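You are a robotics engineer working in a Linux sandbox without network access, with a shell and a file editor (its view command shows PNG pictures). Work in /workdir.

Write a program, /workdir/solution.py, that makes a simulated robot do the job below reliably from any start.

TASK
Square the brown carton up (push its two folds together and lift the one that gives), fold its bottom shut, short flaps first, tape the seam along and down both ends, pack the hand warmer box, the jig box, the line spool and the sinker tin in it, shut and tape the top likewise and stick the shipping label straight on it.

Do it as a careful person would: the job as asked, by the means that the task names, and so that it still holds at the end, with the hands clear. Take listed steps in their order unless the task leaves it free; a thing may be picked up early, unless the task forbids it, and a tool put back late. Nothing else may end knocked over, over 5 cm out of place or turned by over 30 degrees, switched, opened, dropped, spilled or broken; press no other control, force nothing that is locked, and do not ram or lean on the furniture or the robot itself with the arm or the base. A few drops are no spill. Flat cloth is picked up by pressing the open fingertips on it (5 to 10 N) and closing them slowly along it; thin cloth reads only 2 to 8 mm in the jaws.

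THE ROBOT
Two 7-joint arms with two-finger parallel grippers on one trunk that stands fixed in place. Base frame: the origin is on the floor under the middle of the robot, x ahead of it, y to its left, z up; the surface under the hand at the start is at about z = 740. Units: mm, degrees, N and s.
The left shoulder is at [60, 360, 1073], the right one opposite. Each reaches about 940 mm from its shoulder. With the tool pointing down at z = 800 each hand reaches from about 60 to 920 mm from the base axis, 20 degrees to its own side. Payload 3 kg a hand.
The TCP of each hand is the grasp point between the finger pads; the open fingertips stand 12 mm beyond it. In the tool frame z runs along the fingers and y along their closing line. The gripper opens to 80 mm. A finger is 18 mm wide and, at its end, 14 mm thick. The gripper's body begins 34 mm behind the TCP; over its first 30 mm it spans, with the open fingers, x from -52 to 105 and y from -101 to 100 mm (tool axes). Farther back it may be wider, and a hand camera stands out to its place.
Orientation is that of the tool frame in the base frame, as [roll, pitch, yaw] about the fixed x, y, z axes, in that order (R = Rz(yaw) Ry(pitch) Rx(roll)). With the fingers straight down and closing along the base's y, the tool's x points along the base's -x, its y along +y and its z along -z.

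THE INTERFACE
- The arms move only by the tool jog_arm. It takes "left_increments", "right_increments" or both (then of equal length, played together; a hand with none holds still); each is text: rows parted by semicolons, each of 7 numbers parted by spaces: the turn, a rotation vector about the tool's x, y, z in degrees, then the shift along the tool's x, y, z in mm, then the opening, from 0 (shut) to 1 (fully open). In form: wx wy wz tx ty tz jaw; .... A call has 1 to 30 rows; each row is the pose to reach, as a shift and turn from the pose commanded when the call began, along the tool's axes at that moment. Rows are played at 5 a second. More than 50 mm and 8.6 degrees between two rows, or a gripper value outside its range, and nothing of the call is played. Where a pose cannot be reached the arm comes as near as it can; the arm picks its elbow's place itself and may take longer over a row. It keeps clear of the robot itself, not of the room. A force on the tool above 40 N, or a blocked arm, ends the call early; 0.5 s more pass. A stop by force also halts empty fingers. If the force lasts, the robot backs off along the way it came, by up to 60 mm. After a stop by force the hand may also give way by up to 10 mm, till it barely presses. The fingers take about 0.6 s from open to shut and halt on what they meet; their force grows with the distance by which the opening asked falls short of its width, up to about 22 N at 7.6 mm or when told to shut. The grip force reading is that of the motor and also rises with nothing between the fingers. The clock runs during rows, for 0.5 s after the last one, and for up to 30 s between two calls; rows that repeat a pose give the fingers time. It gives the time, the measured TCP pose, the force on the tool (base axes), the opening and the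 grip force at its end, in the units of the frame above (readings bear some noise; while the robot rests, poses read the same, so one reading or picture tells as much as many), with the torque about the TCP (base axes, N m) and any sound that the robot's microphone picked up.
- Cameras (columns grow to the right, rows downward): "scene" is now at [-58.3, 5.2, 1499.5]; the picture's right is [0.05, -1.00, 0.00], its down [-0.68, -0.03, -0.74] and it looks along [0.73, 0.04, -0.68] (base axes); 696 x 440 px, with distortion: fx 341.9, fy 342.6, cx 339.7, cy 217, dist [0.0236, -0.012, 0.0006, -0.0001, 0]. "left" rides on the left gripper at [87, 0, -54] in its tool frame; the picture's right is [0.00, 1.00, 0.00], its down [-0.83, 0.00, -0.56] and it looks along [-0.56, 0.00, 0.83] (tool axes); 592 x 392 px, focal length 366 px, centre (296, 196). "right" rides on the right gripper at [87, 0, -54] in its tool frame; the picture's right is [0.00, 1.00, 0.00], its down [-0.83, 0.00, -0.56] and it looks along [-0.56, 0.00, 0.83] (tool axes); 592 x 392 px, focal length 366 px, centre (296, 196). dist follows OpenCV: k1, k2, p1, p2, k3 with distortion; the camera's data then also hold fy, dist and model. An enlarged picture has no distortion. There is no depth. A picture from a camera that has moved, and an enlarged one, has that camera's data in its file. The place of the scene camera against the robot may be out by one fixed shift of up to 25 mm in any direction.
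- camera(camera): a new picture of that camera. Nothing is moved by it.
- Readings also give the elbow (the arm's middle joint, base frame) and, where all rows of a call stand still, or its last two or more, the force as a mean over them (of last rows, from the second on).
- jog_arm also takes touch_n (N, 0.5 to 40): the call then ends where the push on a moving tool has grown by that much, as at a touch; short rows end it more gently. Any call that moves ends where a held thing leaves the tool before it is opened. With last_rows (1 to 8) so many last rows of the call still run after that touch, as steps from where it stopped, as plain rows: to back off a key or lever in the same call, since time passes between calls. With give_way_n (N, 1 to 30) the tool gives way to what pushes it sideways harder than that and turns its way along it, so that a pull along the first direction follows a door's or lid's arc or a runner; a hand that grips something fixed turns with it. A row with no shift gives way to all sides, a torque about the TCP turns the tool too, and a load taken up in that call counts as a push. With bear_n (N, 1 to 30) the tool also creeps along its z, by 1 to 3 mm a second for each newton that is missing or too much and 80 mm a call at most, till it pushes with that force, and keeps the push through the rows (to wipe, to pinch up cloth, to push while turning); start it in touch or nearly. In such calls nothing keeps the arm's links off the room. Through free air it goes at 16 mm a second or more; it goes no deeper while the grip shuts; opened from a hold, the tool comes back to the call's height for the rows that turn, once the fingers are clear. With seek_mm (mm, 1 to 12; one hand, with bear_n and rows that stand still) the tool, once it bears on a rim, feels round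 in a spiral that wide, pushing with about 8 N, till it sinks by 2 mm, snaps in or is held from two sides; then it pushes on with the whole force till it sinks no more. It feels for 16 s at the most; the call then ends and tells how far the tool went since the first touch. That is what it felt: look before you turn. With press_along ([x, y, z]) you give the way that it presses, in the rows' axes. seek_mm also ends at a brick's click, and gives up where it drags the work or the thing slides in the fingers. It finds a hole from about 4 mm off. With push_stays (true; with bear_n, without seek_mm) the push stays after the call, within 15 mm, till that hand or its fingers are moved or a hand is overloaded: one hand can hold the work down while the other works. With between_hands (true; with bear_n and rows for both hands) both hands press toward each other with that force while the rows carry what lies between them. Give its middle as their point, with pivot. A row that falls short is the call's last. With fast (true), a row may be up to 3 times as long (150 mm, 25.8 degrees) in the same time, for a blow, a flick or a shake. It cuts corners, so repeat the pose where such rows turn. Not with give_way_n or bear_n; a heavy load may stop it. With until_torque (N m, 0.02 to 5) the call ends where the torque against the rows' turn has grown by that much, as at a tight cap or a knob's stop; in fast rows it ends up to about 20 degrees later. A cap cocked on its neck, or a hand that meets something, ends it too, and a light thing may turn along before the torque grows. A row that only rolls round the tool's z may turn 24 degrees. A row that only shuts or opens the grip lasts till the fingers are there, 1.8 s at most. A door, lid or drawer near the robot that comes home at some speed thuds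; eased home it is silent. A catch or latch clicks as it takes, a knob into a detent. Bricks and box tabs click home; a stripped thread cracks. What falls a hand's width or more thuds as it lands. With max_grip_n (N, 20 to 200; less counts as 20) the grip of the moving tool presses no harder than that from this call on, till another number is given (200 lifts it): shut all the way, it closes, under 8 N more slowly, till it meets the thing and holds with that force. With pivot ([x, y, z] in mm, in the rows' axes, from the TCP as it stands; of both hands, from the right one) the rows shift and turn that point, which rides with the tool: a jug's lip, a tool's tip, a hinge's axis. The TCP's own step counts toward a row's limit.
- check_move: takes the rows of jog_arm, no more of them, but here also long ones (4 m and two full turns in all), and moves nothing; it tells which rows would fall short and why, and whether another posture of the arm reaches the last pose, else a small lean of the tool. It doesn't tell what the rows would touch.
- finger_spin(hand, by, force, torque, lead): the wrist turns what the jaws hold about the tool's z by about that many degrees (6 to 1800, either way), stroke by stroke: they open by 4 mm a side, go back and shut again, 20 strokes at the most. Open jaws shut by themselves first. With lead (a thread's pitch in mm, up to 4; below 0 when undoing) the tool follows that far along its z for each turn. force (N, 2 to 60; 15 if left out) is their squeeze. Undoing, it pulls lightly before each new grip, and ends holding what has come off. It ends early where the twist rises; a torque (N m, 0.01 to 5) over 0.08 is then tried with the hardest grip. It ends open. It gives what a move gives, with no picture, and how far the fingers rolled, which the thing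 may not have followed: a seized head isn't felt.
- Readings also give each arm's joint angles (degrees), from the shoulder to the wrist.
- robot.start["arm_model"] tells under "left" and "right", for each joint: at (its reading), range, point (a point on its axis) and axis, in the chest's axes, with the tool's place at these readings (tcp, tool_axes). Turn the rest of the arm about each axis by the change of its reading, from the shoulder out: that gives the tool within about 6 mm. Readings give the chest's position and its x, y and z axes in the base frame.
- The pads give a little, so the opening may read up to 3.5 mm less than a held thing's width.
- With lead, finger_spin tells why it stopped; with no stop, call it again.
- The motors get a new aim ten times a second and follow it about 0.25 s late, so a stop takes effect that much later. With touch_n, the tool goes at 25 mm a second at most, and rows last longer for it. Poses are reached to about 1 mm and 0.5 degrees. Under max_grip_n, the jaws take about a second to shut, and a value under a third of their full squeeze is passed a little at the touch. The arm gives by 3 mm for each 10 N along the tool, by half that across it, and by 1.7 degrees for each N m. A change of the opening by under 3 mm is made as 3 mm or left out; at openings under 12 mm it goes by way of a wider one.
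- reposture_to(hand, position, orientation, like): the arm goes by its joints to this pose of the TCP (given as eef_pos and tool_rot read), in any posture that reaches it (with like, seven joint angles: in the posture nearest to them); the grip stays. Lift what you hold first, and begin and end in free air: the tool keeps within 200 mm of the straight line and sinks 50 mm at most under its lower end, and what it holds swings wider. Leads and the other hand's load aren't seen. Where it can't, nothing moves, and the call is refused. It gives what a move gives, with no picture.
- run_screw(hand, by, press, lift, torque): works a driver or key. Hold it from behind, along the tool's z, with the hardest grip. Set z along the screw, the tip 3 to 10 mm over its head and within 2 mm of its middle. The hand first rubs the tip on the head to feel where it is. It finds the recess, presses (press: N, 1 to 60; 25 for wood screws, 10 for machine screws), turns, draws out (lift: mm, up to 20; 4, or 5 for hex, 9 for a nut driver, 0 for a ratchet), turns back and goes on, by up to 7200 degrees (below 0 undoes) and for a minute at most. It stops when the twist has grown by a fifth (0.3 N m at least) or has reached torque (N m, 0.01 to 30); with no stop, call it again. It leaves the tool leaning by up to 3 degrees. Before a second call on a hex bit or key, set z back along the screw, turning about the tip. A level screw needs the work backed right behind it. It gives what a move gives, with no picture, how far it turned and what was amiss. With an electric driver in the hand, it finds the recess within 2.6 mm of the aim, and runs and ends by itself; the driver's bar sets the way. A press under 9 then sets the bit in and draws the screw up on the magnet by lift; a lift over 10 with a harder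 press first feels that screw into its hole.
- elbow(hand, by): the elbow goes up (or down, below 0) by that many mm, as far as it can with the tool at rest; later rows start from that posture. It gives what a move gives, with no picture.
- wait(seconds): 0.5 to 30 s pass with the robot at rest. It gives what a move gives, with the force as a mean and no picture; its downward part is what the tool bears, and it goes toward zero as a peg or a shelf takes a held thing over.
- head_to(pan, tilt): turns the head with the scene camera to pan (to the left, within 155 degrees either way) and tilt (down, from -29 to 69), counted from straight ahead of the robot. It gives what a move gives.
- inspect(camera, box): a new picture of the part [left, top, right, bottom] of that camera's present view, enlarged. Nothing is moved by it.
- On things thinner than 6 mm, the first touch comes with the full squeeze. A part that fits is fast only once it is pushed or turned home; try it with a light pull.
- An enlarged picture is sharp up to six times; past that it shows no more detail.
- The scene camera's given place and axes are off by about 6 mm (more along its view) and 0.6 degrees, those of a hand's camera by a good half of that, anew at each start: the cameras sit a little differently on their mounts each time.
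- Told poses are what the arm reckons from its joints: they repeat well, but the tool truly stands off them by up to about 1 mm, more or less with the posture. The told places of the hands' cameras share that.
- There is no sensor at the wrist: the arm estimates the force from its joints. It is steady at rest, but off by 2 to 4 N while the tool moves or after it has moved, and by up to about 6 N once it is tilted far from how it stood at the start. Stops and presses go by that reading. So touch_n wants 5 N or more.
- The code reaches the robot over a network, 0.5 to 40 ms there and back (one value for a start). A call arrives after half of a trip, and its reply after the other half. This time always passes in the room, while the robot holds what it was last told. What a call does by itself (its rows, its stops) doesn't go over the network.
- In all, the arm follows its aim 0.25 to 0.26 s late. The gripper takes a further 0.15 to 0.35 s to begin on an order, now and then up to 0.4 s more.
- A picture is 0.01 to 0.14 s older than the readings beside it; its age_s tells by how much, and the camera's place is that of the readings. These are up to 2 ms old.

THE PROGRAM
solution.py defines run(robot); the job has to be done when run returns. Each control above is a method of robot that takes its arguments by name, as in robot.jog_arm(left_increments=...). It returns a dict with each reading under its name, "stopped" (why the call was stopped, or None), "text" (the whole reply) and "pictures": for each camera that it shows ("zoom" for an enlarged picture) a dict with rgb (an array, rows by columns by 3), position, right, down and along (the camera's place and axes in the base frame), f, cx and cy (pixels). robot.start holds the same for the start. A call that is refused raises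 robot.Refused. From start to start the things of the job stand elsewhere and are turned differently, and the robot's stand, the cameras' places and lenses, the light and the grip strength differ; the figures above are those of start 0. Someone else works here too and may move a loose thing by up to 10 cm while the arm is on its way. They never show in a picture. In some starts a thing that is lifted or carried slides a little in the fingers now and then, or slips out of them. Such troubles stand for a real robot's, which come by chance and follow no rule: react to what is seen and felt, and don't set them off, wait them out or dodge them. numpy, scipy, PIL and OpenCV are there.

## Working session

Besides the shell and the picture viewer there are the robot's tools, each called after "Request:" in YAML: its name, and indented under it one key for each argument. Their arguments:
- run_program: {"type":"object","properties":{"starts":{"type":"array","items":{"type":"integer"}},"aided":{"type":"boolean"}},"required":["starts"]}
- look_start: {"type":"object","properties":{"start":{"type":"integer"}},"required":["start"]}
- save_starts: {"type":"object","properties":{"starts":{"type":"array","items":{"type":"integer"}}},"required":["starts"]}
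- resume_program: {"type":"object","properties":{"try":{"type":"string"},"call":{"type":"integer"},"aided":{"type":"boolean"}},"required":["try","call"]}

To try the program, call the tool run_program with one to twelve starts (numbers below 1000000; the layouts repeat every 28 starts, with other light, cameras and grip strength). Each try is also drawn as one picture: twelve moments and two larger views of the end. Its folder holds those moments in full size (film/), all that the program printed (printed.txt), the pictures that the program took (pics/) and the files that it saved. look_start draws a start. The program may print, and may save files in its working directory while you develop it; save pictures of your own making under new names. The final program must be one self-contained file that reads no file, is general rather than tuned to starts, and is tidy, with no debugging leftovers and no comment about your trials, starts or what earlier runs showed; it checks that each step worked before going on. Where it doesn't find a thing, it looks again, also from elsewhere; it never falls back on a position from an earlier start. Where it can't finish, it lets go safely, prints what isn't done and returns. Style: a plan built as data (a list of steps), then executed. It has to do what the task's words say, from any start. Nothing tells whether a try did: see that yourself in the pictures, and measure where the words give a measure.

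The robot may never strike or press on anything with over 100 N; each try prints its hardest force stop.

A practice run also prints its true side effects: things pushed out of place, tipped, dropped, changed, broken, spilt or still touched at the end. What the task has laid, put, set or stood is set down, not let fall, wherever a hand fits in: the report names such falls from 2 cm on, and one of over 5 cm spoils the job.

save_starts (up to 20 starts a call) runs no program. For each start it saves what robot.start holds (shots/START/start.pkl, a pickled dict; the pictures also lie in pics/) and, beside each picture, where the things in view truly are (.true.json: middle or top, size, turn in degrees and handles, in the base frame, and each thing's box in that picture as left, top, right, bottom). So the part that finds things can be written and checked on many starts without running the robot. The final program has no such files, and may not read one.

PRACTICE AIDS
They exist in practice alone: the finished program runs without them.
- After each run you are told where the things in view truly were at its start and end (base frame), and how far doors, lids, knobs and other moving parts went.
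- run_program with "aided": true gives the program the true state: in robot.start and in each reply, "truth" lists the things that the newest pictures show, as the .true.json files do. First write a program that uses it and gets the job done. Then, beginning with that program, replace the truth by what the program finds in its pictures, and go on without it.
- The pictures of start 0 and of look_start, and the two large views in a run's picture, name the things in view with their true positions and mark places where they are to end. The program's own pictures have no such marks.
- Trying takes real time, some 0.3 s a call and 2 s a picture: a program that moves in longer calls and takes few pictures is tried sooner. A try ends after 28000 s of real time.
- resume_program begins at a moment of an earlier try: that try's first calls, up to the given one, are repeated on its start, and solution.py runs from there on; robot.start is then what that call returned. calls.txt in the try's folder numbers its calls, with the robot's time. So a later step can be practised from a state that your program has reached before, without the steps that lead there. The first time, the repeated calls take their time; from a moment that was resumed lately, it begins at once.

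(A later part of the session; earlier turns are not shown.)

```bash
cd /workdir && cat src/a_core.py
```

```text
"""Square up, tape, pack, shut and label a carton with a two-armed robot.

Units are mm, degrees and N, in the robot's base frame. The job is the list PLAN at the end.
"""
import contextlib
import copy
import itertools
import math
from typing import NamedTuple

import cv2
import numpy as np
from scipy.optimize import least_squares, minimize
from scipy.spatial.transform import Rotation

# ---------------------------------------------------------------- geometry

X, Y, Z = np.eye(3)
HANDS = ("left", "right")
TABLE = 740.0


class Trouble(Exception):
    """A step did not go as it should."""


def vec(*values):
    return np.array(values, float)


def unit(v):
    return np.asarray(v, float) / np.linalg.norm(v)


def sind(angle):
    return math.sin(math.radians(angle))


def cosd(angle):
    return math.cos(math.radians(angle))


def wrap(angle, period=360.0):
    return (angle + period / 2) % period - period / 2


def heading(angle):
    return vec(cosd(angle), sind(angle), 0)


def bearing(v):
    return math.degrees(math.atan2(v[1], v[0]))


def rot(axis, angle):
    return Rotation.from_rotvec(unit(axis) * math.radians(angle)).as_matrix()


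def rots(axis, radians):
    return Rotation.from_rotvec(np.outer(radians, axis)).as_matrix()


def angle_between(first, second):
    return math.degrees(Rotation.from_matrix(first.T @ second).magnitude())


def frame(z, x=None, y=None):
    """Axes with the given z and with x (or y) as near as can be to the given one."""
    z = unit(z)
    x = unit(np.cross(y, z) if x is None else x - z * (x @ z))
    return np.column_stack([x, np.cross(z, x), z])


DOWN = frame(-Z, y=Y)


class Pose(NamedTuple):
    """A tool pose; a jaw of None keeps the opening."""
    p: np.ndarray
    R: np.ndarray
    jaw: float = None

    def moved(self, shift):
        return self._replace(p=self.p + shift)

    def raised(self, height):
        return self.moved(Z * height)

    def backed(self, distance):
        return self.moved(-self.R[:, 2] * distance)

    def opened(self, jaw):
        return self._replace(jaw=jaw)


class Box(NamedTuple):
    centre: np.ndarray
    R: np.ndarray
    half: np.ndarray

    def distance(self, points):
        beyond = np.abs((points - self.centre) @ self.R) - self.half
        return np.linalg.norm(np.maximum(beyond, 0), axis=-1)

    def corners(self):
        signs = np.array(list(itertools.product((-1, 1), repeat=3)))
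        return self.centre + (signs * self.half) @ self.R.T


def box_round(points, R):
    low, high = (points @ R).min(0), (points @ R).max(0)
    return Box(R @ (low + high) / 2, R, (high - low) / 2)


def standing_box(xy, yaw, length, width, height):
    return Box(vec(xy[0], xy[1], TABLE + height / 2), rot(Z, yaw), vec(length, width, height) / 2)


CAMERA = Pose(vec(87, 0, -54), frame(vec(-0.562, 0, 0.827), x=Y))


def look_pose(target, yaw, distance=400.0, slant=15.0):
    """The hand's pose from which its camera looks at a point."""
    axes = frame(heading(yaw) * sind(slant) - Z * cosd(slant), x=heading(yaw + 90))
    R = axes @ CAMERA.R.T
    return Pose(target - axes[:, 2] * distance - R @ CAMERA.p, R)


def between(start, end, step, turn):
    """Poses from start (left out) to end, at most step and turn apart."""
    spin = Rotation.from_matrix(start.R.T @ end.R).as_rotvec()
    count = max(1, math.ceil(np.linalg.norm(end.p - start.p) / step),
                math.ceil(math.degrees(np.linalg.norm(spin)) / turn))
    jaw = start.jaw if end.jaw is None else end.jaw
    return [Pose(start.p + (end.p - start.p) * k,
                 start.R @ Rotation.from_rotvec(spin * k).as_matrix(), jaw)
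            for k in np.arange(1, count + 1) / count]


# ---------------------------------------------------------------- the arms as a model

LIMITS = np.array([[-164, 164], [-99, 99], [-164, 164], [6, 174],
                   [-164, 164], [-33, 179], [-209, 119]], float)


def rod(start, end, radius):
    """A row of balls (x, y, z, radius)."""
    count = int(math.dist(start, end) / radius) + 2
    return np.column_stack([np.linspace(start, end, count), np.full(count, radius)])


LINK_BALLS = [
    rod((0, 0, 120), (0, 0, 316), 65),
    np.vstack([rod((0, -50, 0), (0, 50, 0), 62), rod((-82.5, 0, 60), (-82.5, 0, 270), 56)]),
    np.vstack([rod((0, 0, -110), (0, 0, 0), 62), rod((0, -40, 0), (0, 40, 0), 52)]),
    np.vstack([rod((0, 0, 0), (-88, 0, 0), 52), rod((-88, 0, -35), (-88, 0, 55), 48)])]
LINK_COUNT = sum(map(len, LINK_BALLS))


def hand_balls(jaw):
    side = 40 * jaw + 7
    return np.vstack([
        rod((0, -80, -55), (0, 80, -55), 23), rod((0, -75, -85), (0, 75, -85), 26),
        rod((30, 0, -70), (88, 0, -64), 19), rod((-36, 0, -58), (-36, 0, -70), 18),
        rod((0, side, -30), (0, side, 3), 10), rod((0, -side, -30), (0, -side, 3), 10)])


def placed(balls, p, R):
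    return np.column_stack([p + balls[:, :3] @ R.T, balls[:, 3]])


class Arm:
    """Kinematics of one arm; joint angles come in rows of seven."""

    def __init__(self, hand):
        self.side = 1 if hand == "right" else -1
        self.signs = vec(self.side, 1, self.side, 1, self.side, 1, self.side)
        self.shoulder = vec(60, -360 * self.side, 1073)

    def chain(self, joints):
        """Frames of the upper arm, the forearm, the two wrist links and the tool."""
        q = np.radians(np.atleast_2d(joints)) * self.signs
        shoulder = np.tile(self.shoulder, (len(q), 1))
        upper = rots(Z, q[:, 0]) @ rots(Y, q[:, 1]) @ rots(Z, q[:, 2])
        elbow = shoulder + upper @ vec(82.5, 0, 316)
        fore = upper @ rots(Y, q[:, 3])
        wrist = elbow + fore @ vec(-82.5, 0, 384)
        rolled = fore @ rots(Z, q[:, 4])
        bent = rolled @ rots(Y, q[:, 5])
        return [(shoulder, upper), (elbow, fore), (wrist, rolled), (wrist, bent),
                (wrist + bent @ vec(-88, 0, 207), bent @ rots(Z, q[:, 6]))]

    def tool(self, joints):
        p, R = self.chain(joints)[-1]
        return Pose(p[0], R[0])

    def balls(self, joints, tool_balls):
        """Centres (postures x balls x 3) and radii of balls that cover the arm."""
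        parts = LINK_BALLS + [tool_balls]
        centres = [p[:, None] + part[:, :3] @ R.transpose(0, 2, 1)
                   for (p, R), part in zip(self.chain(joints), parts)]
        return np.concatenate(centres, 1), np.concatenate([part[:, 3] for part in parts])

    def ease(self, joints):
        """Degrees left to a joint limit, a stretched arm, a straight wrist or a low elbow."""
        q = np.atleast_2d(joints)
        (shoulder, _), (elbow, _), (wrist, _) = self.chain(q)[:3]
        reach = np.linalg.norm(wrist - shoulder, axis=1)
        along = (wrist - shoulder) / reach[:, None]
        out, up = elbow - shoulder, Z - along * along[:, 2:]
        swivel = np.degrees(np.arctan2((np.cross(up, out) * along).sum(1), (up * out).sum(1)))
        swivel *= self.side
        return np.min([np.minimum(q - LIMITS[:, 0], LIMITS[:, 1] - q).min(1), q[:, 3] - 30,
                       (718 - reach) * 0.5, q[:, 5] * 1.3 + 2, (95 - swivel) * 0.6, (swivel + 65) * 0.6], axis=0)

    def postures(self, pose, step=3):
        """All the joint angles that reach a pose, in steps of the last joint."""
        q7 = np.radians(np.arange(*LIMITS[6], step)) * self.side
        bent = pose.R @ rots(Z, -q7)
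        reach = pose.p - bent @ vec(-88, 0, 207) - self.shoulder
        a, b = math.hypot(82.5, 316), math.hypot(82.5, 384)
        with np.errstate(invalid="ignore"):
            q4 = np.arccos(((reach ** 2).sum(1) - a * a - b * b) / (2 * a * b))
            q4 += math.atan2(82.5, 316) + math.atan2(82.5, 384)
            across = 82.5 * np.cos(q4) - 316 * np.sin(q4) - 82.5
            ahead = 82.5 * np.sin(q4) + 316 * np.cos(q4) + 384
            seen = np.einsum("nji,nj->ni", bent, reach)
            q5 = np.arcsin(-seen[:, 1] / across)
        keep = np.tile(np.flatnonzero(np.isfinite(q5)), 2)
        if not len(keep):
            return np.zeros((0, 7))
        q5 = np.where(np.arange(len(keep)) < len(keep) / 2, q5[keep], np.pi - q5[keep])
        q4, q7, seen = q4[keep], q7[keep], seen[keep]
        q6 = np.arctan2(across[keep] * np.cos(q5), ahead[keep]) - np.arctan2(seen[:, 0], seen[:, 2])
        upper = bent[keep] @ rots(Y, -q6) @ rots(Z, -q5) @ rots(Y, -q4)
        q1 = np.arctan2(upper[:, 1, 2], upper[:, 0, 2])
        q2 = np.arccos(np.clip(upper[:, 2, 2], -1, 1))
        q3 = np.arctan2(upper[:, 2, 1], -upper[:, 2, 0])
        back = np.abs(q1) > np.pi / 2
        q = np.degrees([q1 + np.pi * back, np.where(back, -q2, q2), q3 + np.pi * back, q4, q5, q6])
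        q = np.column_stack([wrap(q.T), np.degrees(q7)]) * self.signs
        return q[self.ease(q) > 0]

    def follow(self, joints, poses):
        """Tracks (postures x poses x 7) of least joint motion through poses, and their misses."""
        q = np.array(np.atleast_2d(joints), float)
        tracks, miss = [q], np.zeros(len(q))
        for start, end in zip(poses, poses[1:]):
            for pose in between(start, end, 20, 5) + [end]:
                (shoulder, upper), (elbow, fore), (wrist, rolled), (_, bent), (p, R) = self.chain(q)
                turn = np.radians(q[:, 0]) * self.side
                axes = np.stack([np.tile(Z, (len(q), 1)),
                                 np.column_stack([-np.sin(turn), np.cos(turn), 0 * turn]),
                                 upper[:, :, 2], fore[:, :, 1], fore[:, :, 2], rolled[:, :, 1],
                                 bent[:, :, 2]], 1) * self.signs[:, None]
                levers = p[:, None] - np.stack([shoulder] * 3 + [elbow, wrist, wrist, p], 1)
                jac = np.concatenate([np.cross(axes, levers) / 300, axes], 2)
                spin = Rotation.from_matrix(pose.R @ R.transpose(0, 2, 1)).as_rotvec()
                error = np.concatenate([(pose.p - p) / 300, spin], 1)
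                normal = jac.transpose(0, 2, 1) @ jac + 1e-3 * np.eye(6)
                q = q + np.degrees(jac @ np.linalg.solve(normal, error[..., None]))[..., 0]
            miss = np.maximum(miss, np.abs(error).max(1) * 300)
            tracks.append(q)
        return np.stack(tracks, 1), miss


ARMS = {hand: Arm(hand) for hand in HANDS}
ROOM = [Box(vec(-90, 0, 1000), np.eye(3), vec(130, 150, 620)),
        Box(vec(1400, 0, 1200), np.eye(3), vec(270, 2000, 800)),
        Box(vec(900, 1030, 500), np.eye(3), vec(500, 500, 450)),
        Box(vec(900, -1500, 500), np.eye(3), vec(500, 500, 450))]

# The carton's flaps are folded out of the way as the hands go, so the links may come nearer to it.
CARTON, FOLDED_AWAY = "carton", 25.0


def other(hand):
    return HANDS[hand == "left"]


def clearances(centres, radii, boxes):
    """Gaps (... x obstacles) from sets of balls to the table and to each box."""
    gaps = [centres[..., 2] - TABLE] + [box.distance(centres) for box in boxes]
    return np.stack([(gap - radii).min(-1) for gap in gaps], -1)


def gap_to(balls, boxes):
    return min(((box.distance(balls[:, :3]) - balls[:, 3]).min() for box in boxes), default=math.inf)


def ball_gap(first, first_radii, second, second_radii):
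    squares = ((first ** 2).sum(-1)[..., None] + (second ** 2).sum(-1)[..., None, :]
               - 2 * first @ np.swapaxes(second, -1, -2))
    return (np.sqrt(np.maximum(squares, 0)) - first_radii[:, None] - second_radii).min((-1, -2))


def joint_line(start, end, step=3.0):
    return np.linspace(start, end, int(np.abs(end - start).max() / step) + 2)


def search_path(start, goal, free, rng):
    """A list of postures joined by free lines in joint space, or None."""
    trees = [([start], [None]), ([goal], [None])]

    def grow(tree, target, reach):
        nodes, parents = tree
        near = int(np.linalg.norm(np.array(nodes) - target, axis=1).argmin())
        way = target - nodes[near]
        node = nodes[near] + way * min(1, reach / max(np.abs(way).max(), 1e-9))
        if not free(nodes[near], node):
            return False
        nodes.append(node)
        parents.append(near)
        return True

    def branch(tree):
        index, way = len(tree[0]) - 1, []
        while index is not None:
            way.append(tree[0][index])
            index = tree[1][index]
        return way

    for attempt in range(1500):
        grown, joined = trees[attempt % 2], trees[1 - attempt % 2]
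        target = start + (goal - start) * rng.random() + rng.normal(0, 15 + attempt / 25, 7)
        target = np.clip(target, LIMITS[:, 0] + 8, LIMITS[:, 1] - 8)
        if grow(grown, target, 40) and grow(joined, grown[0][-1], 400):
            way = branch(trees[0])[::-1] + branch(trees[1])[1:]
            break
    else:
        return None
    short = [start]
    while len(way) > 1:
        way = way[next(k for k in range(len(way) - 1, 0, -1) if k == 1 or free(way[0], way[k])):]
        short.append(way[0])
    return short


# ---------------------------------------------------------------- moving the robot

class Mover:
    """Plays poses on the robot, and plans postures and free paths among known obstacles."""

    def __init__(self, robot):
        self.robot = robot
        self.last = robot.start
        self.heard = []
        self.obstacles = {}
        self.load = dict.fromkeys(HANDS)
        self.aim = {hand: self.measured(hand).opened(min(1.0, self.gap(hand) / 80)) for hand in HANDS}
        self.rng = np.random.default_rng(0)

    def measured(self, hand):
        R = Rotation.from_euler("xyz", self.last[hand + "_tool_rot"], degrees=True).as_matrix()
        return Pose(vec(*self.last[hand + "_eef_pos"]), R)

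    def joints(self, hand):
        return vec(*self.last[hand + "_joint angles"])

    def force(self, hand):
        return vec(*self.last[hand + "_contact_force"])

    def gap(self, hand):
        return self.last[hand + "_finger_gap"]

    def note(self, reply):
        self.last = reply
        self.heard += [line for line in reply["text"].split("\n") if line.startswith("heard")]

    def settle(self, hands):
        for hand in hands:
            self.aim[hand] = self.measured(hand).opened(self.aim[hand].jaw)

    def wait(self, seconds):
        self.note(self.robot.wait(seconds=seconds))

    def move(self, step=45, turn=8, touch=None, **ways):
        """Moves hands through their poses, in step with each other; True if a touch ended it."""
        rows = {hand: [] for hand in ways}
        reached = {hand: self.aim[hand] for hand in ways}
        for poses in zip(*ways.values()):
            legs = {hand: between(reached[hand], pose, step, turn) for hand, pose in zip(ways, poses)}
            count = max(map(len, legs.values()))
            for hand, leg in legs.items():
                rows[hand] += leg + leg[-1:] * (count - len(leg))
                reached[hand] = leg[-1]
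        for first in range(0, len(rows[next(iter(ways))]), 30):
            if self.play({hand: way[first:first + 30] for hand, way in rows.items()}, touch):
                return True
        return False

    def play(self, rows, touch):
        request = {} if touch is None else {"touch_n": touch}
        for hand, way in rows.items():
            p, R, _ = self.aim[hand]
            numbers = [[*Rotation.from_matrix(R.T @ row.R).as_rotvec(degrees=True),
                        *R.T @ (row.p - p), row.jaw] for row in way]
            request[hand + "_increments"] = "; ".join(
                " ".join("%.3f" % number for number in row) for row in numbers)
        self.note(self.robot.jog_arm(**request))
        for hand, way in rows.items():
            self.aim[hand] = way[-1]
        stopped = self.last["stopped"]
        if stopped and "as much as was asked" in stopped:
            self.settle(rows)
            return True
        if stopped:
            self.settle(HANDS if "limit" in stopped else rows)
            raise Trouble(stopped.split("(the")[0])
        for hand in rows:
            slack = 8 + 0.6 * np.linalg.norm(self.force(hand))
            measured = self.measured(hand)
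            if (np.linalg.norm(measured.p - self.aim[hand].p) > slack
                    or angle_between(measured.R, self.aim[hand].R) > 6):
                self.settle([hand])
                raise Trouble("the %s hand fell short of its pose" % hand)
        return False

    def shift(self, hand, by, **options):
        return self.move(**{hand: [self.aim[hand].moved(by)]}, **options)

    def grip(self, **jaws):
        """Sets openings and gives the fingers their time."""
        if any(self.aim[hand].jaw != jaw for hand, jaw in jaws.items()):
            self.move(**{hand: [self.aim[hand].opened(jaw)] * 4 for hand, jaw in jaws.items()})

    def boxes(self, ignore=()):
        return ROOM + [box for name, boxes in self.obstacles.items() if name not in ignore
                       for box in boxes]

    def tool_balls(self, hand, jaw=None):
        balls = hand_balls(self.aim[hand].jaw if jaw is None else jaw)
        return balls if self.load[hand] is None else np.vstack([balls, self.load[hand]])

    def body(self, hand, joints=None):
        joints = self.joints(hand) if joints is None else joints
        return ARMS[hand].balls(joints, self.tool_balls(hand))

    def tracks(self, hand, poses, keep=8):
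        """The best few joint tracks through poses, as (worth, margin, track)."""
        arm = ARMS[hand]
        starts = arm.postures(poses[0])
        if not len(starts):
            return []
        tracks, miss = arm.follow(starts, poses)
        flat = tracks.reshape(-1, 7)
        centres, radii = arm.balls(flat, hand_balls(0))
        links = centres[:, :LINK_COUNT], radii[:LINK_COUNT]
        room = np.minimum(clearances(*links, self.boxes(ignore=(CARTON,))).min(-1),
                          clearances(*links, self.boxes()).min(-1) + FOLDED_AWAY)
        margin = np.minimum(arm.ease(flat), room - 5).reshape(len(starts), -1).min(1)
        margin -= np.maximum(miss - 3, 0) * 5
        worth = (np.minimum(margin, 22) + 0.15 * margin
                 - 0.025 * np.abs(starts - self.joints(hand)).max(1))
        return [(worth[k], margin[k], tracks[k]) for k in np.argsort(-worth)[:keep]]

    def choose(self, **ways):
        """Margin and first postures for hands that are to pass through their poses together."""
        options = {hand: self.tracks(hand, poses, 14) for hand, poses in ways.items()}
        bodies = {hand: [self.body(hand, track) for _, _, track in found]
                  for hand, found in options.items()}
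        best = (-math.inf, -math.inf, None)
        for picks in itertools.product(*(range(len(found)) for found in options.values())):
            chosen = {hand: options[hand][k] for hand, k in zip(ways, picks)}
            worth = sum(option[0] for option in chosen.values())
            margin = min(option[1] for option in chosen.values())
            if len(ways) == 2:
                (first, first_radii), (second, second_radii) = (
                    bodies[hand][k] for hand, k in zip(ways, picks))
                links = slice(LINK_COUNT)
                apart = min(ball_gap(first[:, links], first_radii[links], second, second_radii).min(),
                            ball_gap(first, first_radii, second[:, links], second_radii[links]).min())
                apart -= 35
                worth, margin = worth + min(apart, 25), min(margin, apart)
            if worth > best[0]:
                best = (worth, margin, {hand: option[2][0] for hand, option in chosen.items()})
        return best[1:]

    def path(self, hand, goal):
        """A short free path to a posture, or None."""
        start, boxes = self.joints(hand), self.boxes()
        others, other_radii = self.body(other(hand))

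        def gaps(joints):
            centres, radii = self.body(hand, joints)
            apart = ball_gap(centres, radii, others[0], other_radii) - 30
            ahead = centres[:, LINK_COUNT:, 0].min(1) - 150
            return np.column_stack([clearances(centres, radii, boxes), apart, ahead])

        ends = gaps([start, goal])
        need = np.minimum(ends, 45) - 3

        def free(first, second):
            line = joint_line(first, second)
            away = np.stack([np.abs(line - end).max(1) for end in (start, goal)])
            allowed = np.minimum(need[:, None] + 0.7 * np.maximum(away - 6, 0)[..., None], 42)
            return bool((gaps(line) >= allowed.min(0)).all())

        def length(way):
            joints = np.vstack([joint_line(a, b) for a, b in zip(way, way[1:])])
            tool = ARMS[hand].chain(joints)[-1][0]
            return 10 * len(joints) + np.linalg.norm(np.diff(tool, axis=0), axis=1).sum()

        if ends[1, -2] < -12:
            return None
        if free(start, goal):
            return [start, goal]
        ways = [search_path(start, goal, free, self.rng) for _ in range(4)]
        return min((way for way in ways if way), key=length, default=None)

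    def travel(self, hand, goal):
        """Takes an arm to a posture through free air; False if there is no way."""
        for _ in range(3):
            way = self.path(hand, goal)
            if way is None:
                return False
            try:
                for first, second in zip(way, way[1:]):
                    for joints in joint_line(first, second, 50)[1:]:
                        self.reposture(hand, joints)
                return True
            except self.robot.Refused:
                continue
        return False

    def reposture(self, hand, joints):
        pose = ARMS[hand].tool(joints)
        self.note(self.robot.reposture_to(
            hand=hand, position=pose.p.tolist(), like=joints.tolist(),
            orientation=Rotation.from_matrix(pose.R).as_euler("xyz", degrees=True).tolist()))
        self.aim[hand] = pose.opened(self.aim[hand].jaw)
        if self.last["stopped"]:
            self.settle([hand])
            raise Trouble(self.last["stopped"].split("(the")[0])

    def park(self, *hands):
        """Takes arms out to their own sides, clear of the head's view, their cameras on the work."""
        for hand in hands + hands[:-1]:
            pose = look_pose(vec(620, -40, 820), 70 * ARMS[hand].side, 680, 54)
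            if np.linalg.norm(self.aim[hand].p - pose.p) > 5:
                self.travel(hand, self.choose(**{hand: [pose]})[1][hand])

    def begin(self, **ways):
        """Brings hands to their first poses, in postures from which the others can be reached."""
        margin, postures = self.choose(**ways)
        if margin < -8:
            raise Trouble("the poses are out of reach")
        self.grip(**{hand: poses[0].jaw for hand, poses in ways.items() if poses[0].jaw is not None})
        for hand, goal in postures.items():
            if not self.travel(hand, goal):
                self.park(other(hand))
                if not self.travel(hand, goal):
                    raise Trouble("there is no free way for the %s hand" % hand)
        for hand, poses in ways.items():
            if np.linalg.norm(self.aim[hand].p - poses[0].p) > 1:
                if not self.travel(hand, postures[hand]):
                    raise Trouble("there is no free way for the %s hand" % hand)

    def perform(self, script, ready=False):
        """Plays a script: a list of dicts, each the arguments of a move, or a wait."""
        if not ready:
            self.begin(**outline(script))
            script = script[1:]
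        for line in script:
            if "wait" in line:
                self.wait(line["wait"])
            else:
                self.move(**line)


def outline(script):
    """A few poses of each hand that stand for a script; its first line holds the first poses."""
    ways = {hand: list(poses) for hand, poses in script[0].items()}
    for line in script[1:]:
        count = max(len(line.get(hand, ())) for hand in HANDS)
        for k in sorted({round(k) for k in np.linspace(0, count - 1, 2 + count // 4)} if count else ()):
            for hand, way in ways.items():
                way.append(line[hand][k] if hand in line else way[-1])
    return ways


def sweep(script):
    """The balls that the hands pass through in a script."""
    return np.vstack([placed(hand_balls(pose.jaw), pose.p, pose.R)
                      for line in script for hand in HANDS for pose in line.get(hand, ())])


def footprint(box):
    """Low balls that cover the ground under a box."""
    spans = [np.linspace(-half, half, int(half / 12) + 2) for half in box.half[:2] - 10]
    points = box.centre + np.array(list(itertools.product(*spans, [0]))) @ box.R.T
    return np.column_stack([points[:, :2], np.tile((TABLE + 15, 14), (len(points), 1))])
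```

```bash
cd /workdir && cat src/b_things.py
```

```text
# ---------------------------------------------------------------- the things and their sizes

HALF_LENGTH, HALF_WIDTH = 103.5, 78.5
LONG_CREASE, SHORT_CREASE, FLAP = 51.0, 47.0, 76.0
LYING, INVERTED, UPRIGHT = TABLE + 78.5, TABLE + 126.0, TABLE + 52.0
LABEL_HEIGHT, LABEL_LENGTH, LABEL_WIDTH = TABLE + 75.0, 114.0, 76.0
LABEL_FREE, LABEL_OFFSET = 98.0, 30.0


class Spot(NamedTuple):
    """Where a thing is: its middle and its turn about the vertical."""
    p: np.ndarray
    yaw: float

    @property
    def along(self):
        return heading(self.yaw)

    @property
    def across(self):
        return heading(self.yaw - 90)

    def at(self, along=0.0, across=0.0, up=0.0):
        return self.p + self.along * along + self.across * across + Z * up

    def level(self, z):
        return self._replace(p=vec(self.p[0], self.p[1], z))

    def toward(self, end, share):
        return Spot(self.p + (end.p - self.p) * share, self.yaw + (end.yaw - self.yaw) * share)


class Item(NamedTuple):
    length: float
    width: float
    height: float
    round: bool
    colour: str
    row: int


# The items are packed in two rows, each of a box and a round thing.
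ITEMS = {"hand warmer box": Item(80, 52, 34, False, "orange", 0),
         "jig box": Item(85, 50, 26, False, "green", 1),
         "line spool": Item(54, 54, 24, True, "yellow", 0),
         "sinker tin": Item(49, 49, 28, True, "red", 1)}
GRIP_DEPTH = 12.0

# The tape gun's frame: x from the handle to the roller, z along the roller's axis.
ROLLER, ROLLER_RADIUS, GUN_WIDTH = vec(141.5, -50.5, 0), 12.0, 22.0
GUN_GRASP = Pose(vec(-48, -18, 8), frame(vec(sind(32), 0, -cosd(32)), y=-Y))
GUN_BALLS = np.vstack([rod((-140, -18, 0), (-20, -18, 0), 19), rod((100, -28, 0), ROLLER, 22),
                       [(37 + 28 * cosd(a), 7.5 + 28 * sind(a), 0, 30) for a in range(0, 360, 45)]])


def gun_boxes(gun):
    parts = [(-87, -18, 0, 134, 24, 46), (120, -35, 0, 68, 56, 58)]
    parts += [(37, 7.5, turn, 102, 44, 58) for turn in (0, 45, 90, 135)]
    return [standing_box(gun.at(x, -y), gun.yaw + turn, *size) for x, y, turn, *size in parts]


def feeder_boxes(feeder):
    return [standing_box(feeder.p, feeder.yaw, 118, 120, 75)]


def label_boxes(label):
    return [standing_box(label.p, label.yaw, LABEL_LENGTH, LABEL_WIDTH, 76)]


def item_boxes(item, spot):
    if item.round:
        return [standing_box(spot.p, yaw, item.length * 0.92, item.width * 0.4, item.height)
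                for yaw in (0, 45, 90, 135)]
    return [standing_box(spot.p, spot.yaw, item.length, item.width, item.height)]


def flat_box(flat):
    return standing_box(flat.at(-75), flat.yaw, 354, 254, 12)


def lying_box(carton):
    return standing_box(carton.p, carton.yaw, 207, 254, 157)


def carton_box(carton, flaps=FLAP, spread=0.0):
    height = carton.p[2] + LONG_CREASE + flaps - TABLE
    return standing_box(carton.p, carton.yaw, 207 + 2 * spread, 157 + 2 * spread, height)


# ---------------------------------------------------------------- scripts of poses

def together(pairs, **options):
    left, right = zip(*pairs)
    return dict(left=list(left), right=list(right), **options)


def fold_block(flat, offset, lean, back=0.0, up=0.0):
    """The left fingertips on the table against the flat carton's left fold."""
    R = frame(-Z * cosd(lean) - flat.along * sind(lean), x=flat.along)
    tip = flat.at(102 + back, offset, 4 + up + 18 * (sind(lean) - sind(12)))
    return Pose(tip - R @ vec(-9, 0, 12), R, 0.75)


def fold_lift(flat, offset, angle, back=0.0, up=0.0):
    """The right hand's outer pad on the right fold, as that swings up about its crease."""
    R = frame(-Z * cosd(10) + flat.along * sind(10), y=flat.along)
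    lower = np.interp(angle, [15, 30, 55, 75, 90], [0, 4, 7, 12, 14])
    tip = flat.at(-100 - 150 * cosd(angle) - back, offset, 9.2 + 150 * sind(angle) - lower + up)
    return Pose(tip - R @ vec(0, -40, 12), R, 1.0)


def approach_folds(flat, offset, first):
    def both(up):
        return fold_block(flat, offset, 12, 8, up), fold_lift(flat, offset, first, 10, up)
    return [together([both(110)]), together([both(15)]), together([both(0)], step=6),
            dict(left=[fold_block(flat, offset, 12)], step=4)]


def raise_fold(flat, pushed, offset, first):
    """Swings the walls past square and holds them, so that they stay square when let go."""
    def both(angle):
        lean = np.interp(angle, [30, 70], [12, 25])
        return (fold_block(flat, offset, lean, max(0, angle - 78) * 1.3, max(0, angle - 95) * 3),
                lift(angle))

    def lift(angle, **options):
        return fold_lift(pushed, offset, angle, **options)
    return [together([both(a) for a in np.linspace(first, first + 12, 9)]),
            together([both(a) for a in np.linspace(first + 12, 105, 17)[1:]]),
            dict(left=[fold_block(flat, offset, 25, 130, 200)]),
            dict(right=[lift(a) for a in np.linspace(105, 138, 6)]), dict(wait=25),
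            dict(right=[lift(a) for a in np.linspace(138, 80, 10)] + [lift(80, back=10, up=70)])]


def squaring_script(flat, offset, first):
    flat = flat.level(TABLE)
    return approach_folds(flat, offset, first) + raise_fold(flat, flat, offset, first)


def squaring_room(flat, offset, first):
    """Balls for the room that the hands and the carton take while it is squared up."""
    wall = [rod(*(flat.at(100 + reach, across, reach) for across in (-120, 120)), 10) for reach in range(0, 106, 15)]
    return np.vstack([sweep(squaring_script(flat, offset, first)), footprint(flat_box(flat)), *wall])


def drag_script(start, end):
    """Presses on the flat carton and draws it over the table."""
    def on(flat, up):
        return Pose(flat.level(TABLE).at(-75, 0, 20 + up), rot(Z, flat.yaw - 90) @ DOWN, 1.0)
    return [dict(right=[on(start, 100)]), dict(right=[on(start, 16)], step=25), dict(right=[on(start, -3)], step=3),
            dict(right=[on(end, -3)], step=10), dict(right=[on(end, 20)], step=10), dict(right=[on(end, 100)])]


def flap_pinch(carton, pitch, up, jaw=0.0):
    """The right hand on the long flap that is uppermost at a pitch of 0, and the far one at 90."""
    out = -carton.across * cosd(pitch) + Z * sind(pitch)
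    side = carton.across * sind(pitch) + Z * cosd(pitch)
    R = frame(-out * cosd(23) - carton.along * sind(23), x=-carton.along)
    crease = carton.p + side * 76.75 + out * LONG_CREASE + Z * up
    sag = rot(carton.along, pitch / 30)
    return Pose(crease + sag @ out * 60, sag @ R, jaw)


def set_down_script(end):
    return [dict(right=[flap_pinch(end, 90, 12)], step=10), dict(right=[flap_pinch(end, 90, -1)], step=3),
            dict(right=[flap_pinch(end, 90, -1, 0.4)] * 4), dict(right=[flap_pinch(end, 90, 70, 0.4)])]


def stand_script(start, end):
    """Pinches the upper long flap of the lying carton and stands it with that end up."""
    near = flap_pinch(start, 0, 0, 0.5)
    swing = [flap_pinch(start.toward(end, s), 90 * s, 40 + 30 * math.sin(math.pi * s)) for s in np.linspace(0, 1, 16)]
    return [dict(right=[near.moved(Z * 20 - start.across * 55)]),
            dict(right=[near.moved(-start.across * 40), near], step=15), dict(right=[near.opened(0.0)] * 4),
            dict(right=swing[:1], step=8), dict(right=swing), *set_down_script(end)]


def carry_script(start, end):
    """Takes the open tube along by a flap; squeezed by its ends, it would go out of square."""
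    return [dict(right=[flap_pinch(start, 90, 70, 0.5)]), dict(right=[flap_pinch(start, 90, 0, 0.5)], step=15),
            dict(right=[flap_pinch(start, 90, 0)] * 4), dict(right=[flap_pinch(start, 90, 15)], step=5),
            *set_down_script(end)]


def tumble_script(start, end):
    """Takes the inverted carton between the fingertips of both hands and lays it on its side."""
    def both(share, half, up=0.0):
        carton = start.toward(end, share)._replace(yaw=start.toward(end, min(1, 2 * share)).yaw)
        roll = rot(carton.along, 90 * share)
        middle = carton.p + roll @ (Z * 15 - carton.across * 35) + Z * up
        lean = roll @ (carton.across * sind(65) - Z * cosd(65))
        poses = []
        for push, tilt in ((-carton.along, 2), (carton.along, 11)):
            R = frame(push * cosd(tilt) + lean * sind(tilt), x=-lean)
            poses.append(Pose(middle - push * half - R @ vec(9, 0, 12), R, 0.4))
        return poses
    swing = [both(s, 98, 15 + 50 * math.sin(math.pi * s)) for s in np.linspace(0, 1, 16)]
    return [together([both(0, 145, 40)]), together([both(0, 130)]), together([both(0, 110)], step=8),
            together([both(0, 98)], step=3), together([both(0, 98, 15)], step=8), together(swing),
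            together([both(1, 98)], step=4), together([both(1, 115)], step=5),
            together([both(1, 145, 30), both(1, 150, 130)])]


def on_flap(crease, inward, angle, radius, R, gap):
    """Open jaws with the inner finger on the outside of a flap; angles count inward."""
    edge = inward * sind(angle) + Z * cosd(angle)
    normal = Z * sind(angle) - inward * cosd(angle)
    inner = R[:, 1] * np.sign(R[:, 1] @ inward)
    reach = np.interp(angle, [-40, -10], [16, 0])
    lowest = min((R @ vec(x, 0, 12 - reach) + inner * y) @ normal for x in (-9, 9) for y in (40, 54))
    tip = R[:, 2] * (12 - reach) + inner * (40 + 14 * np.clip(0.5 - 2.5 * (inner @ normal), 0, 1))
    radius = np.interp(angle, [-25, 0], [FLAP, radius])
    sideways = np.cross(edge, normal)
    return Pose(crease + edge * (radius - tip @ edge) + normal * (3.5 + gap - lowest)
                - sideways * (tip @ sideways), R, 1.0)


def short_flaps_script(carton, first=0.0):
    """Folds the short flaps well past flat and holds them, so that they spring back to flat."""
    def both(angle, gap=0.0, up=0.0):
        lean = np.interp(angle, [-40, 0, 60, 100, 145], [12, 20, 25, 22, 6])
        return [on_flap(carton.at(100 * side, 0, SHORT_CREASE + up), -carton.along * side, angle,
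                        np.interp(angle, [0, 90], [44, 42]),
                        frame(-carton.along * side * sind(lean) - Z * cosd(lean), y=carton.along), gap)
                for side in (1, -1)]
    return [together([both(first, 20, 70)]),
            together([both(first, 15)] + [both(a) for a in np.arange(first - 6, 151, 6)]),
            dict(wait=20),
            together([both(a) for a in np.linspace(150, 75, 8)] + [both(75, 20, 80)])]


def leaning_apart(carton, side, lean, tilt=10.0):
    """Tool axes over a long flap; the two hands lean away from each other along the seam."""
    down = -carton.across * side * sind(tilt) - Z * cosd(tilt)
    return frame(down * cosd(lean) - carton.along * side * sind(lean), x=carton.along * side)


def long_flaps_script(carton, first=0.0):
    """Folds the long flaps, the far one with the left hand."""
    def both(angle, gap=0.0, up=0.0):
        return [on_flap(carton.at(2 * side, 75 * side, LONG_CREASE + up), -carton.across * side, angle,
                        np.interp(angle, [0, 90], [56, 50]),
                        leaning_apart(carton, side, 30, np.interp(angle, [-52, -10], [-2, 10])), gap)
                for side in (1, -1)]
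    return [together([both(first, 20, 70)]),
            together([both(first, 15)] + [both(a) for a in np.linspace(first - 6, 94, 26)]),
            dict(wait=25),
            together([both(a) for a in np.linspace(94, 45, 6)] + [both(45, 20, 70)])]


def spread_script(carton, long, most):
    """Bends a pair of flaps outward from inside, so that a hand can reach down between them."""
    def both(angle, gap=0.0, up=0.0):
        poses = []
        for side in (1, -1):
            if long:
                out, R = carton.across * side, leaning_apart(carton, side, 37)
                apart = np.interp(angle, [0, 15, 30], [4, 1, -2])
                crease = carton.at(apart * side, 75 * side, LONG_CREASE + up)
            else:
                out, crease = carton.along * side, carton.at(100 * side, 0, SHORT_CREASE + up)
                R = frame(-Z * cosd(12) - out * sind(12), x=out)
            edge, normal = out * sind(angle) + Z * cosd(angle), Z * sind(angle) - out * cosd(angle)
            corner = min((R @ vec(x, y, 0) for x in (-9, 9) for y in (-14, 14)), key=lambda point: point @ normal)
            tip = crease + edge * (52 - corner @ edge) + normal * (gap - corner @ normal)
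            poses.append(Pose(tip - R[:, 2] * 12, R, 0.0))
        return poses
    return [together([both(0, 10, 70)]), together([both(0, 10)], step=20),
            together([both(a) for a in np.linspace(-5, most, 16)]), dict(wait=12),
            together([both(a) for a in np.linspace(most, 20, 6)] + [both(20, 0, 90)])]


def top_press(carton, along, across, R, jaw, up=0.0):
    """The lowest corner of the fingertips at a place on the shut carton."""
    lowest = min((R @ vec(x, y, 0))[2] for x in (-9, 9) for y in (-14, 14))
    return Pose(carton.at(along, across, 53 + up - lowest) - R[:, 2] * 12, R, jaw)


def seam_hold(carton, up):
    """Open jaws across the seam, a finger on each long flap."""
    R = frame(-Z * cosd(16) - carton.along * sind(16), x=carton.along)
    return top_press(carton, 62, 0, R, 0.6, up)


def side_hold(carton, up):
    """Shut fingers on the far long flap, beside the roller's track."""
    down = (-Z * cosd(30) - carton.along * sind(30)) * cosd(34) - carton.across * sind(34)
    return top_press(carton, 65, 57, frame(down, x=carton.across), 0.0, up)


def gun_pose(carton, grasp, along, up, lean, push=(0.0, 0.0)):
    """The hand's pose for a place of the roller's axis over the seam, pressed on by push."""
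    R = frame(np.cross(Z, carton.along), x=carton.along * sind(lean) - Z * cosd(lean))
    lever = R @ (ROLLER - grasp.p)
    force = carton.along * push[0] + Z * push[1]
    give = force * 0.22 + np.cross(np.cross(lever, force), lever) * 2.97e-5
    return Pose(carton.at(along, 0, 53 + up) - lever + give, R @ grasp.R, 0.0)


END, TAIL = HALF_LENGTH + ROLLER_RADIUS, -47.0
FIRST_LEAN, SEAM_LEAN, LAST_LEAN = -5.0, 25.0, -68.0


def tape_start_script(carton, grasp):
    def gun(*place):
        return gun_pose(carton, grasp, *place)
    return [dict(left=[seam_hold(carton, 90)], right=[gun(-END - 45, TAIL + 20, FIRST_LEAN)]),
            dict(left=[seam_hold(carton, 10)], step=15), dict(left=[seam_hold(carton, -9)], step=4),
            dict(right=[gun(-END - 18, TAIL, FIRST_LEAN)], step=20),
            dict(right=[gun(-END, TAIL, FIRST_LEAN, (6, 0))], step=4)]


def tape_run_script(carton, grasp):
    """Rolls up one end, along the seam and down the other end.

    The gun leans against the face that it rolls on, so that the wrist's give keeps the push even;
    it stays upright till it has climbed the first corner, where a leaning gun would dig in.
    After a line with feel, the roller shows where the face with that normal truly is."""
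    def gun(*place):
        return gun_pose(carton, grasp, *place)

    def corner(side, leans, pushes, lead):
        """Round the long flaps' ends, and round the end wall's rim, which lies a little lower."""
        poses = []
        for angle in (0, 10, 20, 30, 45, 59, 61, 75, 90)[::side]:
            out = vec(side * sind(angle), cosd(angle))
            edge = vec(side * 100, 0) if angle < 60 else vec(side * HALF_LENGTH, -6)
            lean, push = (np.interp(angle, (0, 45, 90), values) for values in (leans, pushes))
            poses.append(gun(*(edge + ROLLER_RADIUS * out), lean, vec(lead * cosd(angle), 0) - push * out))
        return poses

    def seam(start, end):
        return [gun(s, ROLLER_RADIUS, np.interp(s, [-80, -48], [FIRST_LEAN, SEAM_LEAN]),
                    (np.interp(s, [-96, -48], [4.5, 0]), np.interp(s, [-80, -48], [-11, -9])))
                for s in np.linspace(start, end, round((end - start) / (4 if start < -50 else 8)) + 1)[1:]]
    return [dict(right=[gun(-END, z, FIRST_LEAN, (6, 0)) for z in np.linspace(TAIL, -10, 8)]),
            dict(right=corner(-1, [FIRST_LEAN] * 3, (10, 8, 6), 4.5) + seam(-100, -92), climb=True),
            dict(right=seam(-92, -80), climb=True, feel=Z),
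            dict(right=seam(-80, -48), feel=Z), dict(right=seam(-48, -36)),
            dict(left=[seam_hold(carton, 25)], step=10), dict(left=[side_hold(carton, 25)]),
            dict(left=[side_hold(carton, 8)], step=8), dict(left=[side_hold(carton, -10)], step=3),
            dict(right=seam(-36, 20), feel=Z), dict(right=seam(20, 92), feel=Z),
            dict(right=corner(1, (SEAM_LEAN, 3, -50), (9, 13, 18), 0) + [gun(END, -12, LAST_LEAN, (-19, 0))],
                 turn=4, feel=carton.along),
            dict(right=[gun(END, -14, LAST_LEAN, (-10, 0))], feel=carton.along),
            dict(right=[gun(END, z, LAST_LEAN, (-9, 0)) for z in np.linspace(-16, TAIL + 3, 7)])]


def cut_script(carton, grasp, further=0.0):
    """Tips the gun till its blade cuts the tape."""
    return [dict(right=[gun_pose(carton, grasp, END - further / 2, TAIL, lean + further, (-4, 0))
                        for lean in (-52, -44, -38)], turn=2)]


def tape_end_script(carton, grasp):
    return [dict(right=[gun_pose(carton, grasp, END + 35, TAIL, -45)], step=5),
            dict(left=[side_hold(carton, 30).moved(carton.across * 10),
                       side_hold(carton, 110).moved(carton.across * 25)])]


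def taping_script(carton, grasp):
    return [line for part in (tape_start_script, tape_run_script, cut_script, tape_end_script)
            for line in part(carton, grasp)]


def slid(grasp, along, up, pitch):
    """A hold on the gun after that has slid and tipped between the jaws."""
    return Pose(grasp.p + vec(along, 0, up), rot(Y, pitch) @ grasp.R)


def gun_load(grasp):
    return placed(GUN_BALLS, -grasp.R.T @ grasp.p, grasp.R.T)


def gun_grasp_pose(gun, grasp):
    R = rot(Z, gun.yaw)
    return Pose(gun.p + R @ grasp.p, R @ grasp.R)


def slide_script(start, end, leans, squeeze=3.0):
    """Takes the standing carton by its ends and slides it over the table."""
    def both(share, half, up=0.0):
        carton, poses = start.toward(end, share), []
        for side, lean in zip((1, -1), leans):
            R = frame(-carton.along * side * sind(lean) - Z * cosd(lean), x=-Z)
            poses.append(Pose(carton.at(half * side, 0, 20 + up) - R @ vec(-9, 0, 12), R, 0.75))
        return poses
    return [together([both(0, 135, 90)]), together([both(0, 128)]), together([both(0, 112)], step=8),
            together([both(0, 103.5 - squeeze)], step=3), together([both(1, 103.5 - squeeze)], step=8, turn=3),
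            together([both(1, 120)], step=6), together([both(1, 130, 20), both(1, 135, 100)])]


def topple_script(hand, top, way, thickness):
    """Pushes a thing that stands on its edge, just below its top, till it tips onto its flat side."""
    R = frame(-Z, y=way * np.sign(way[1] or 1))
    start = Pose(top - way * (thickness / 2 + 25), R, 0.0)
    end = start.moved(way * (thickness + 28))
    return [{hand: [start.raised(90)]}, {hand: [start], "step": 15}, {hand: [end], "step": 4}, {hand: [end.raised(90)]}]


def item_grasp(item, spot, turn, roll):
    """The hand over an item, closing across it, with the fingertips a little below its top."""
    R = rot(Z, spot.yaw + turn) @ rot(X, roll) @ DOWN
    return Pose(spot.at(up=item.height / 2 - GRIP_DEPTH) - R[:, 2] * 12, R, min(1.0, (item.width + 24) / 80))


def item_load(item):
    reach, z = (item.length - item.width) / 2, item.height / 2 - GRIP_DEPTH + 12
    return rod((-reach, 0, z), (reach, 0, z), item.width / 2 + 6)


def packing_pose(carton, item):
    """The hand, turned along the carton's diagonal and leaning, as it lets go of an item."""
    along, left, yaw, pitch, roll, fall = (7, 39, -62, 21, 17, 22) if item.round else (49, -15, 115, 24, -19, 25)
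    place = carton._replace(yaw=carton.yaw + 180 * item.row)
    R = rot(Z, place.yaw + yaw) @ rot(X, roll) @ rot(Y, pitch) @ DOWN
    middle = place.at(along, -left, item.height / 2 + fall - 45)
    return Pose(middle - R[:, 2] * (item.height / 2 - GRIP_DEPTH + 12), R, 0.0)


def packing_script(carton, item):
    pose = packing_pose(carton, item)
    return [dict(left=[pose.raised(150)]), dict(left=[pose.raised(40)], step=20), dict(left=[pose], step=3, touch=7)]


def label_pose(tip, ahead, tilt, side, jaw):
    """The hand with one finger over and one under the label's end; side tells where its camera is."""
    R = frame(ahead * cosd(tilt) - Z * sind(tilt), x=np.cross(Z, ahead) * side)
    return Pose(tip - R[:, 2] * 12, R, jaw)


def peel_script(label, hand, side):
    """Pinches the end of the label that stands out of the feeder and peels it off upward."""
    near = label_pose(label.at(15 - LABEL_LENGTH / 2, 0, 4), label.along, 44, side, 0.35)
    pinch = zip((5, 10, 14, 18, 22, 25, 26, 26), (0.35, 0.3, 0.2, 0.1, 0, 0, 0, 0))
    shut = near.opened(0.0)
    return [{hand: [near.backed(60).raised(50)]}, {hand: [near.backed(20)], "step": 20},
            {hand: [near], "step": 5}, {hand: [near.raised(up).opened(jaw) for up, jaw in pinch]},
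            {hand: [shut.moved(label.along * 10 + Z * 60)], "step": 5},
            {hand: [shut.moved(label.along * -20 + Z * 200)], "step": 10}]


def held_label(along, aside, turn, droop=0.0):
    """The label's middle and axes in the hand's frame; its z goes toward the free end."""
    R = rot(X, droop) @ rot(Y, turn)
    return Pose(vec(aside, 0, 12) + R[:, 2] * (LABEL_FREE - LABEL_LENGTH / 2 + along), R)


def label_laid(carton, side, hold, slope):
    """The hand with the label's free end on the carton and the label at a slope."""
    end = carton.at(-LABEL_LENGTH / 2, LABEL_OFFSET, 53)
    tip = end + (carton.along * cosd(slope) + Z * sind(slope)) * LABEL_FREE
    p, R, _ = label_pose(tip, -carton.along, 38, side, 0.0)
    held = held_label(*hold)
    return Pose(p + R @ (held_label(0, 0, 0).p - held.R.T @ held.p), R @ held.R.T, 0.0)


def dab(carton, along, up, jaw):
    R = frame(carton.along * sind(20) - Z * cosd(20), x=-carton.along)
    return top_press(carton, along, LABEL_OFFSET, R, jaw, up)


def facing(carton, hand):
    """The carton, with its long axis toward the side of a hand."""
    return carton._replace(yaw=carton.yaw + 180 * (hand == "right"))


def lay_script(carton, hand, side, hold=(0, 0, 0)):
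    """Sets the label's free end down, lowers the rest, and holds it there while the fingers let go."""
    carton, helper = facing(carton, hand), other(hand)
    high, low = (label_laid(carton, side, hold, slope) for slope in (47, 20))
    return [{hand: [high.raised(60)], helper: [dab(carton, -110, 110, 0.45)]},
            {hand: [high.raised(6)], "step": 10}, {hand: [high.raised(-2)], "step": 2},
            {hand: [label_laid(carton, side, hold, slope) for slope in np.linspace(44, 20, 9)]},
            {helper: [dab(carton, -42, 25, 0.45)], "step": 25}, {helper: [dab(carton, -42, -3, 0.45)], "step": 4},
            {hand: [low.opened(0.3)] * 4}, {hand: [low.opened(0.3).moved(carton.along * 40)], "step": 4},
            {hand: [low.opened(0.3).moved(carton.along * 140 + Z * 120)]}]


def dab_script(carton, hand):
    """The other hand presses the label on, place by place; wiping would drag the carton along."""
    carton = facing(carton, hand)
    ways = [[dab(carton, -42, 14, 0.45)]]
    for jaw, places in ((0.45, (-25, -8, 9, 26, 42, 52)), (0.0, (52, 35, 18, 0, -18, -35, -52)), (0.45, (-52,))):
        ways.append([dab(carton, places[0], 14, jaw)] * 4)
        ways.append([dab(carton, along, up, jaw) for along in places for up in (14, 4, -3, -3, -3, 14)])
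    return [{other(hand): way} for way in ways + [[dab(carton, -60, 120, 0.45)]]]
```

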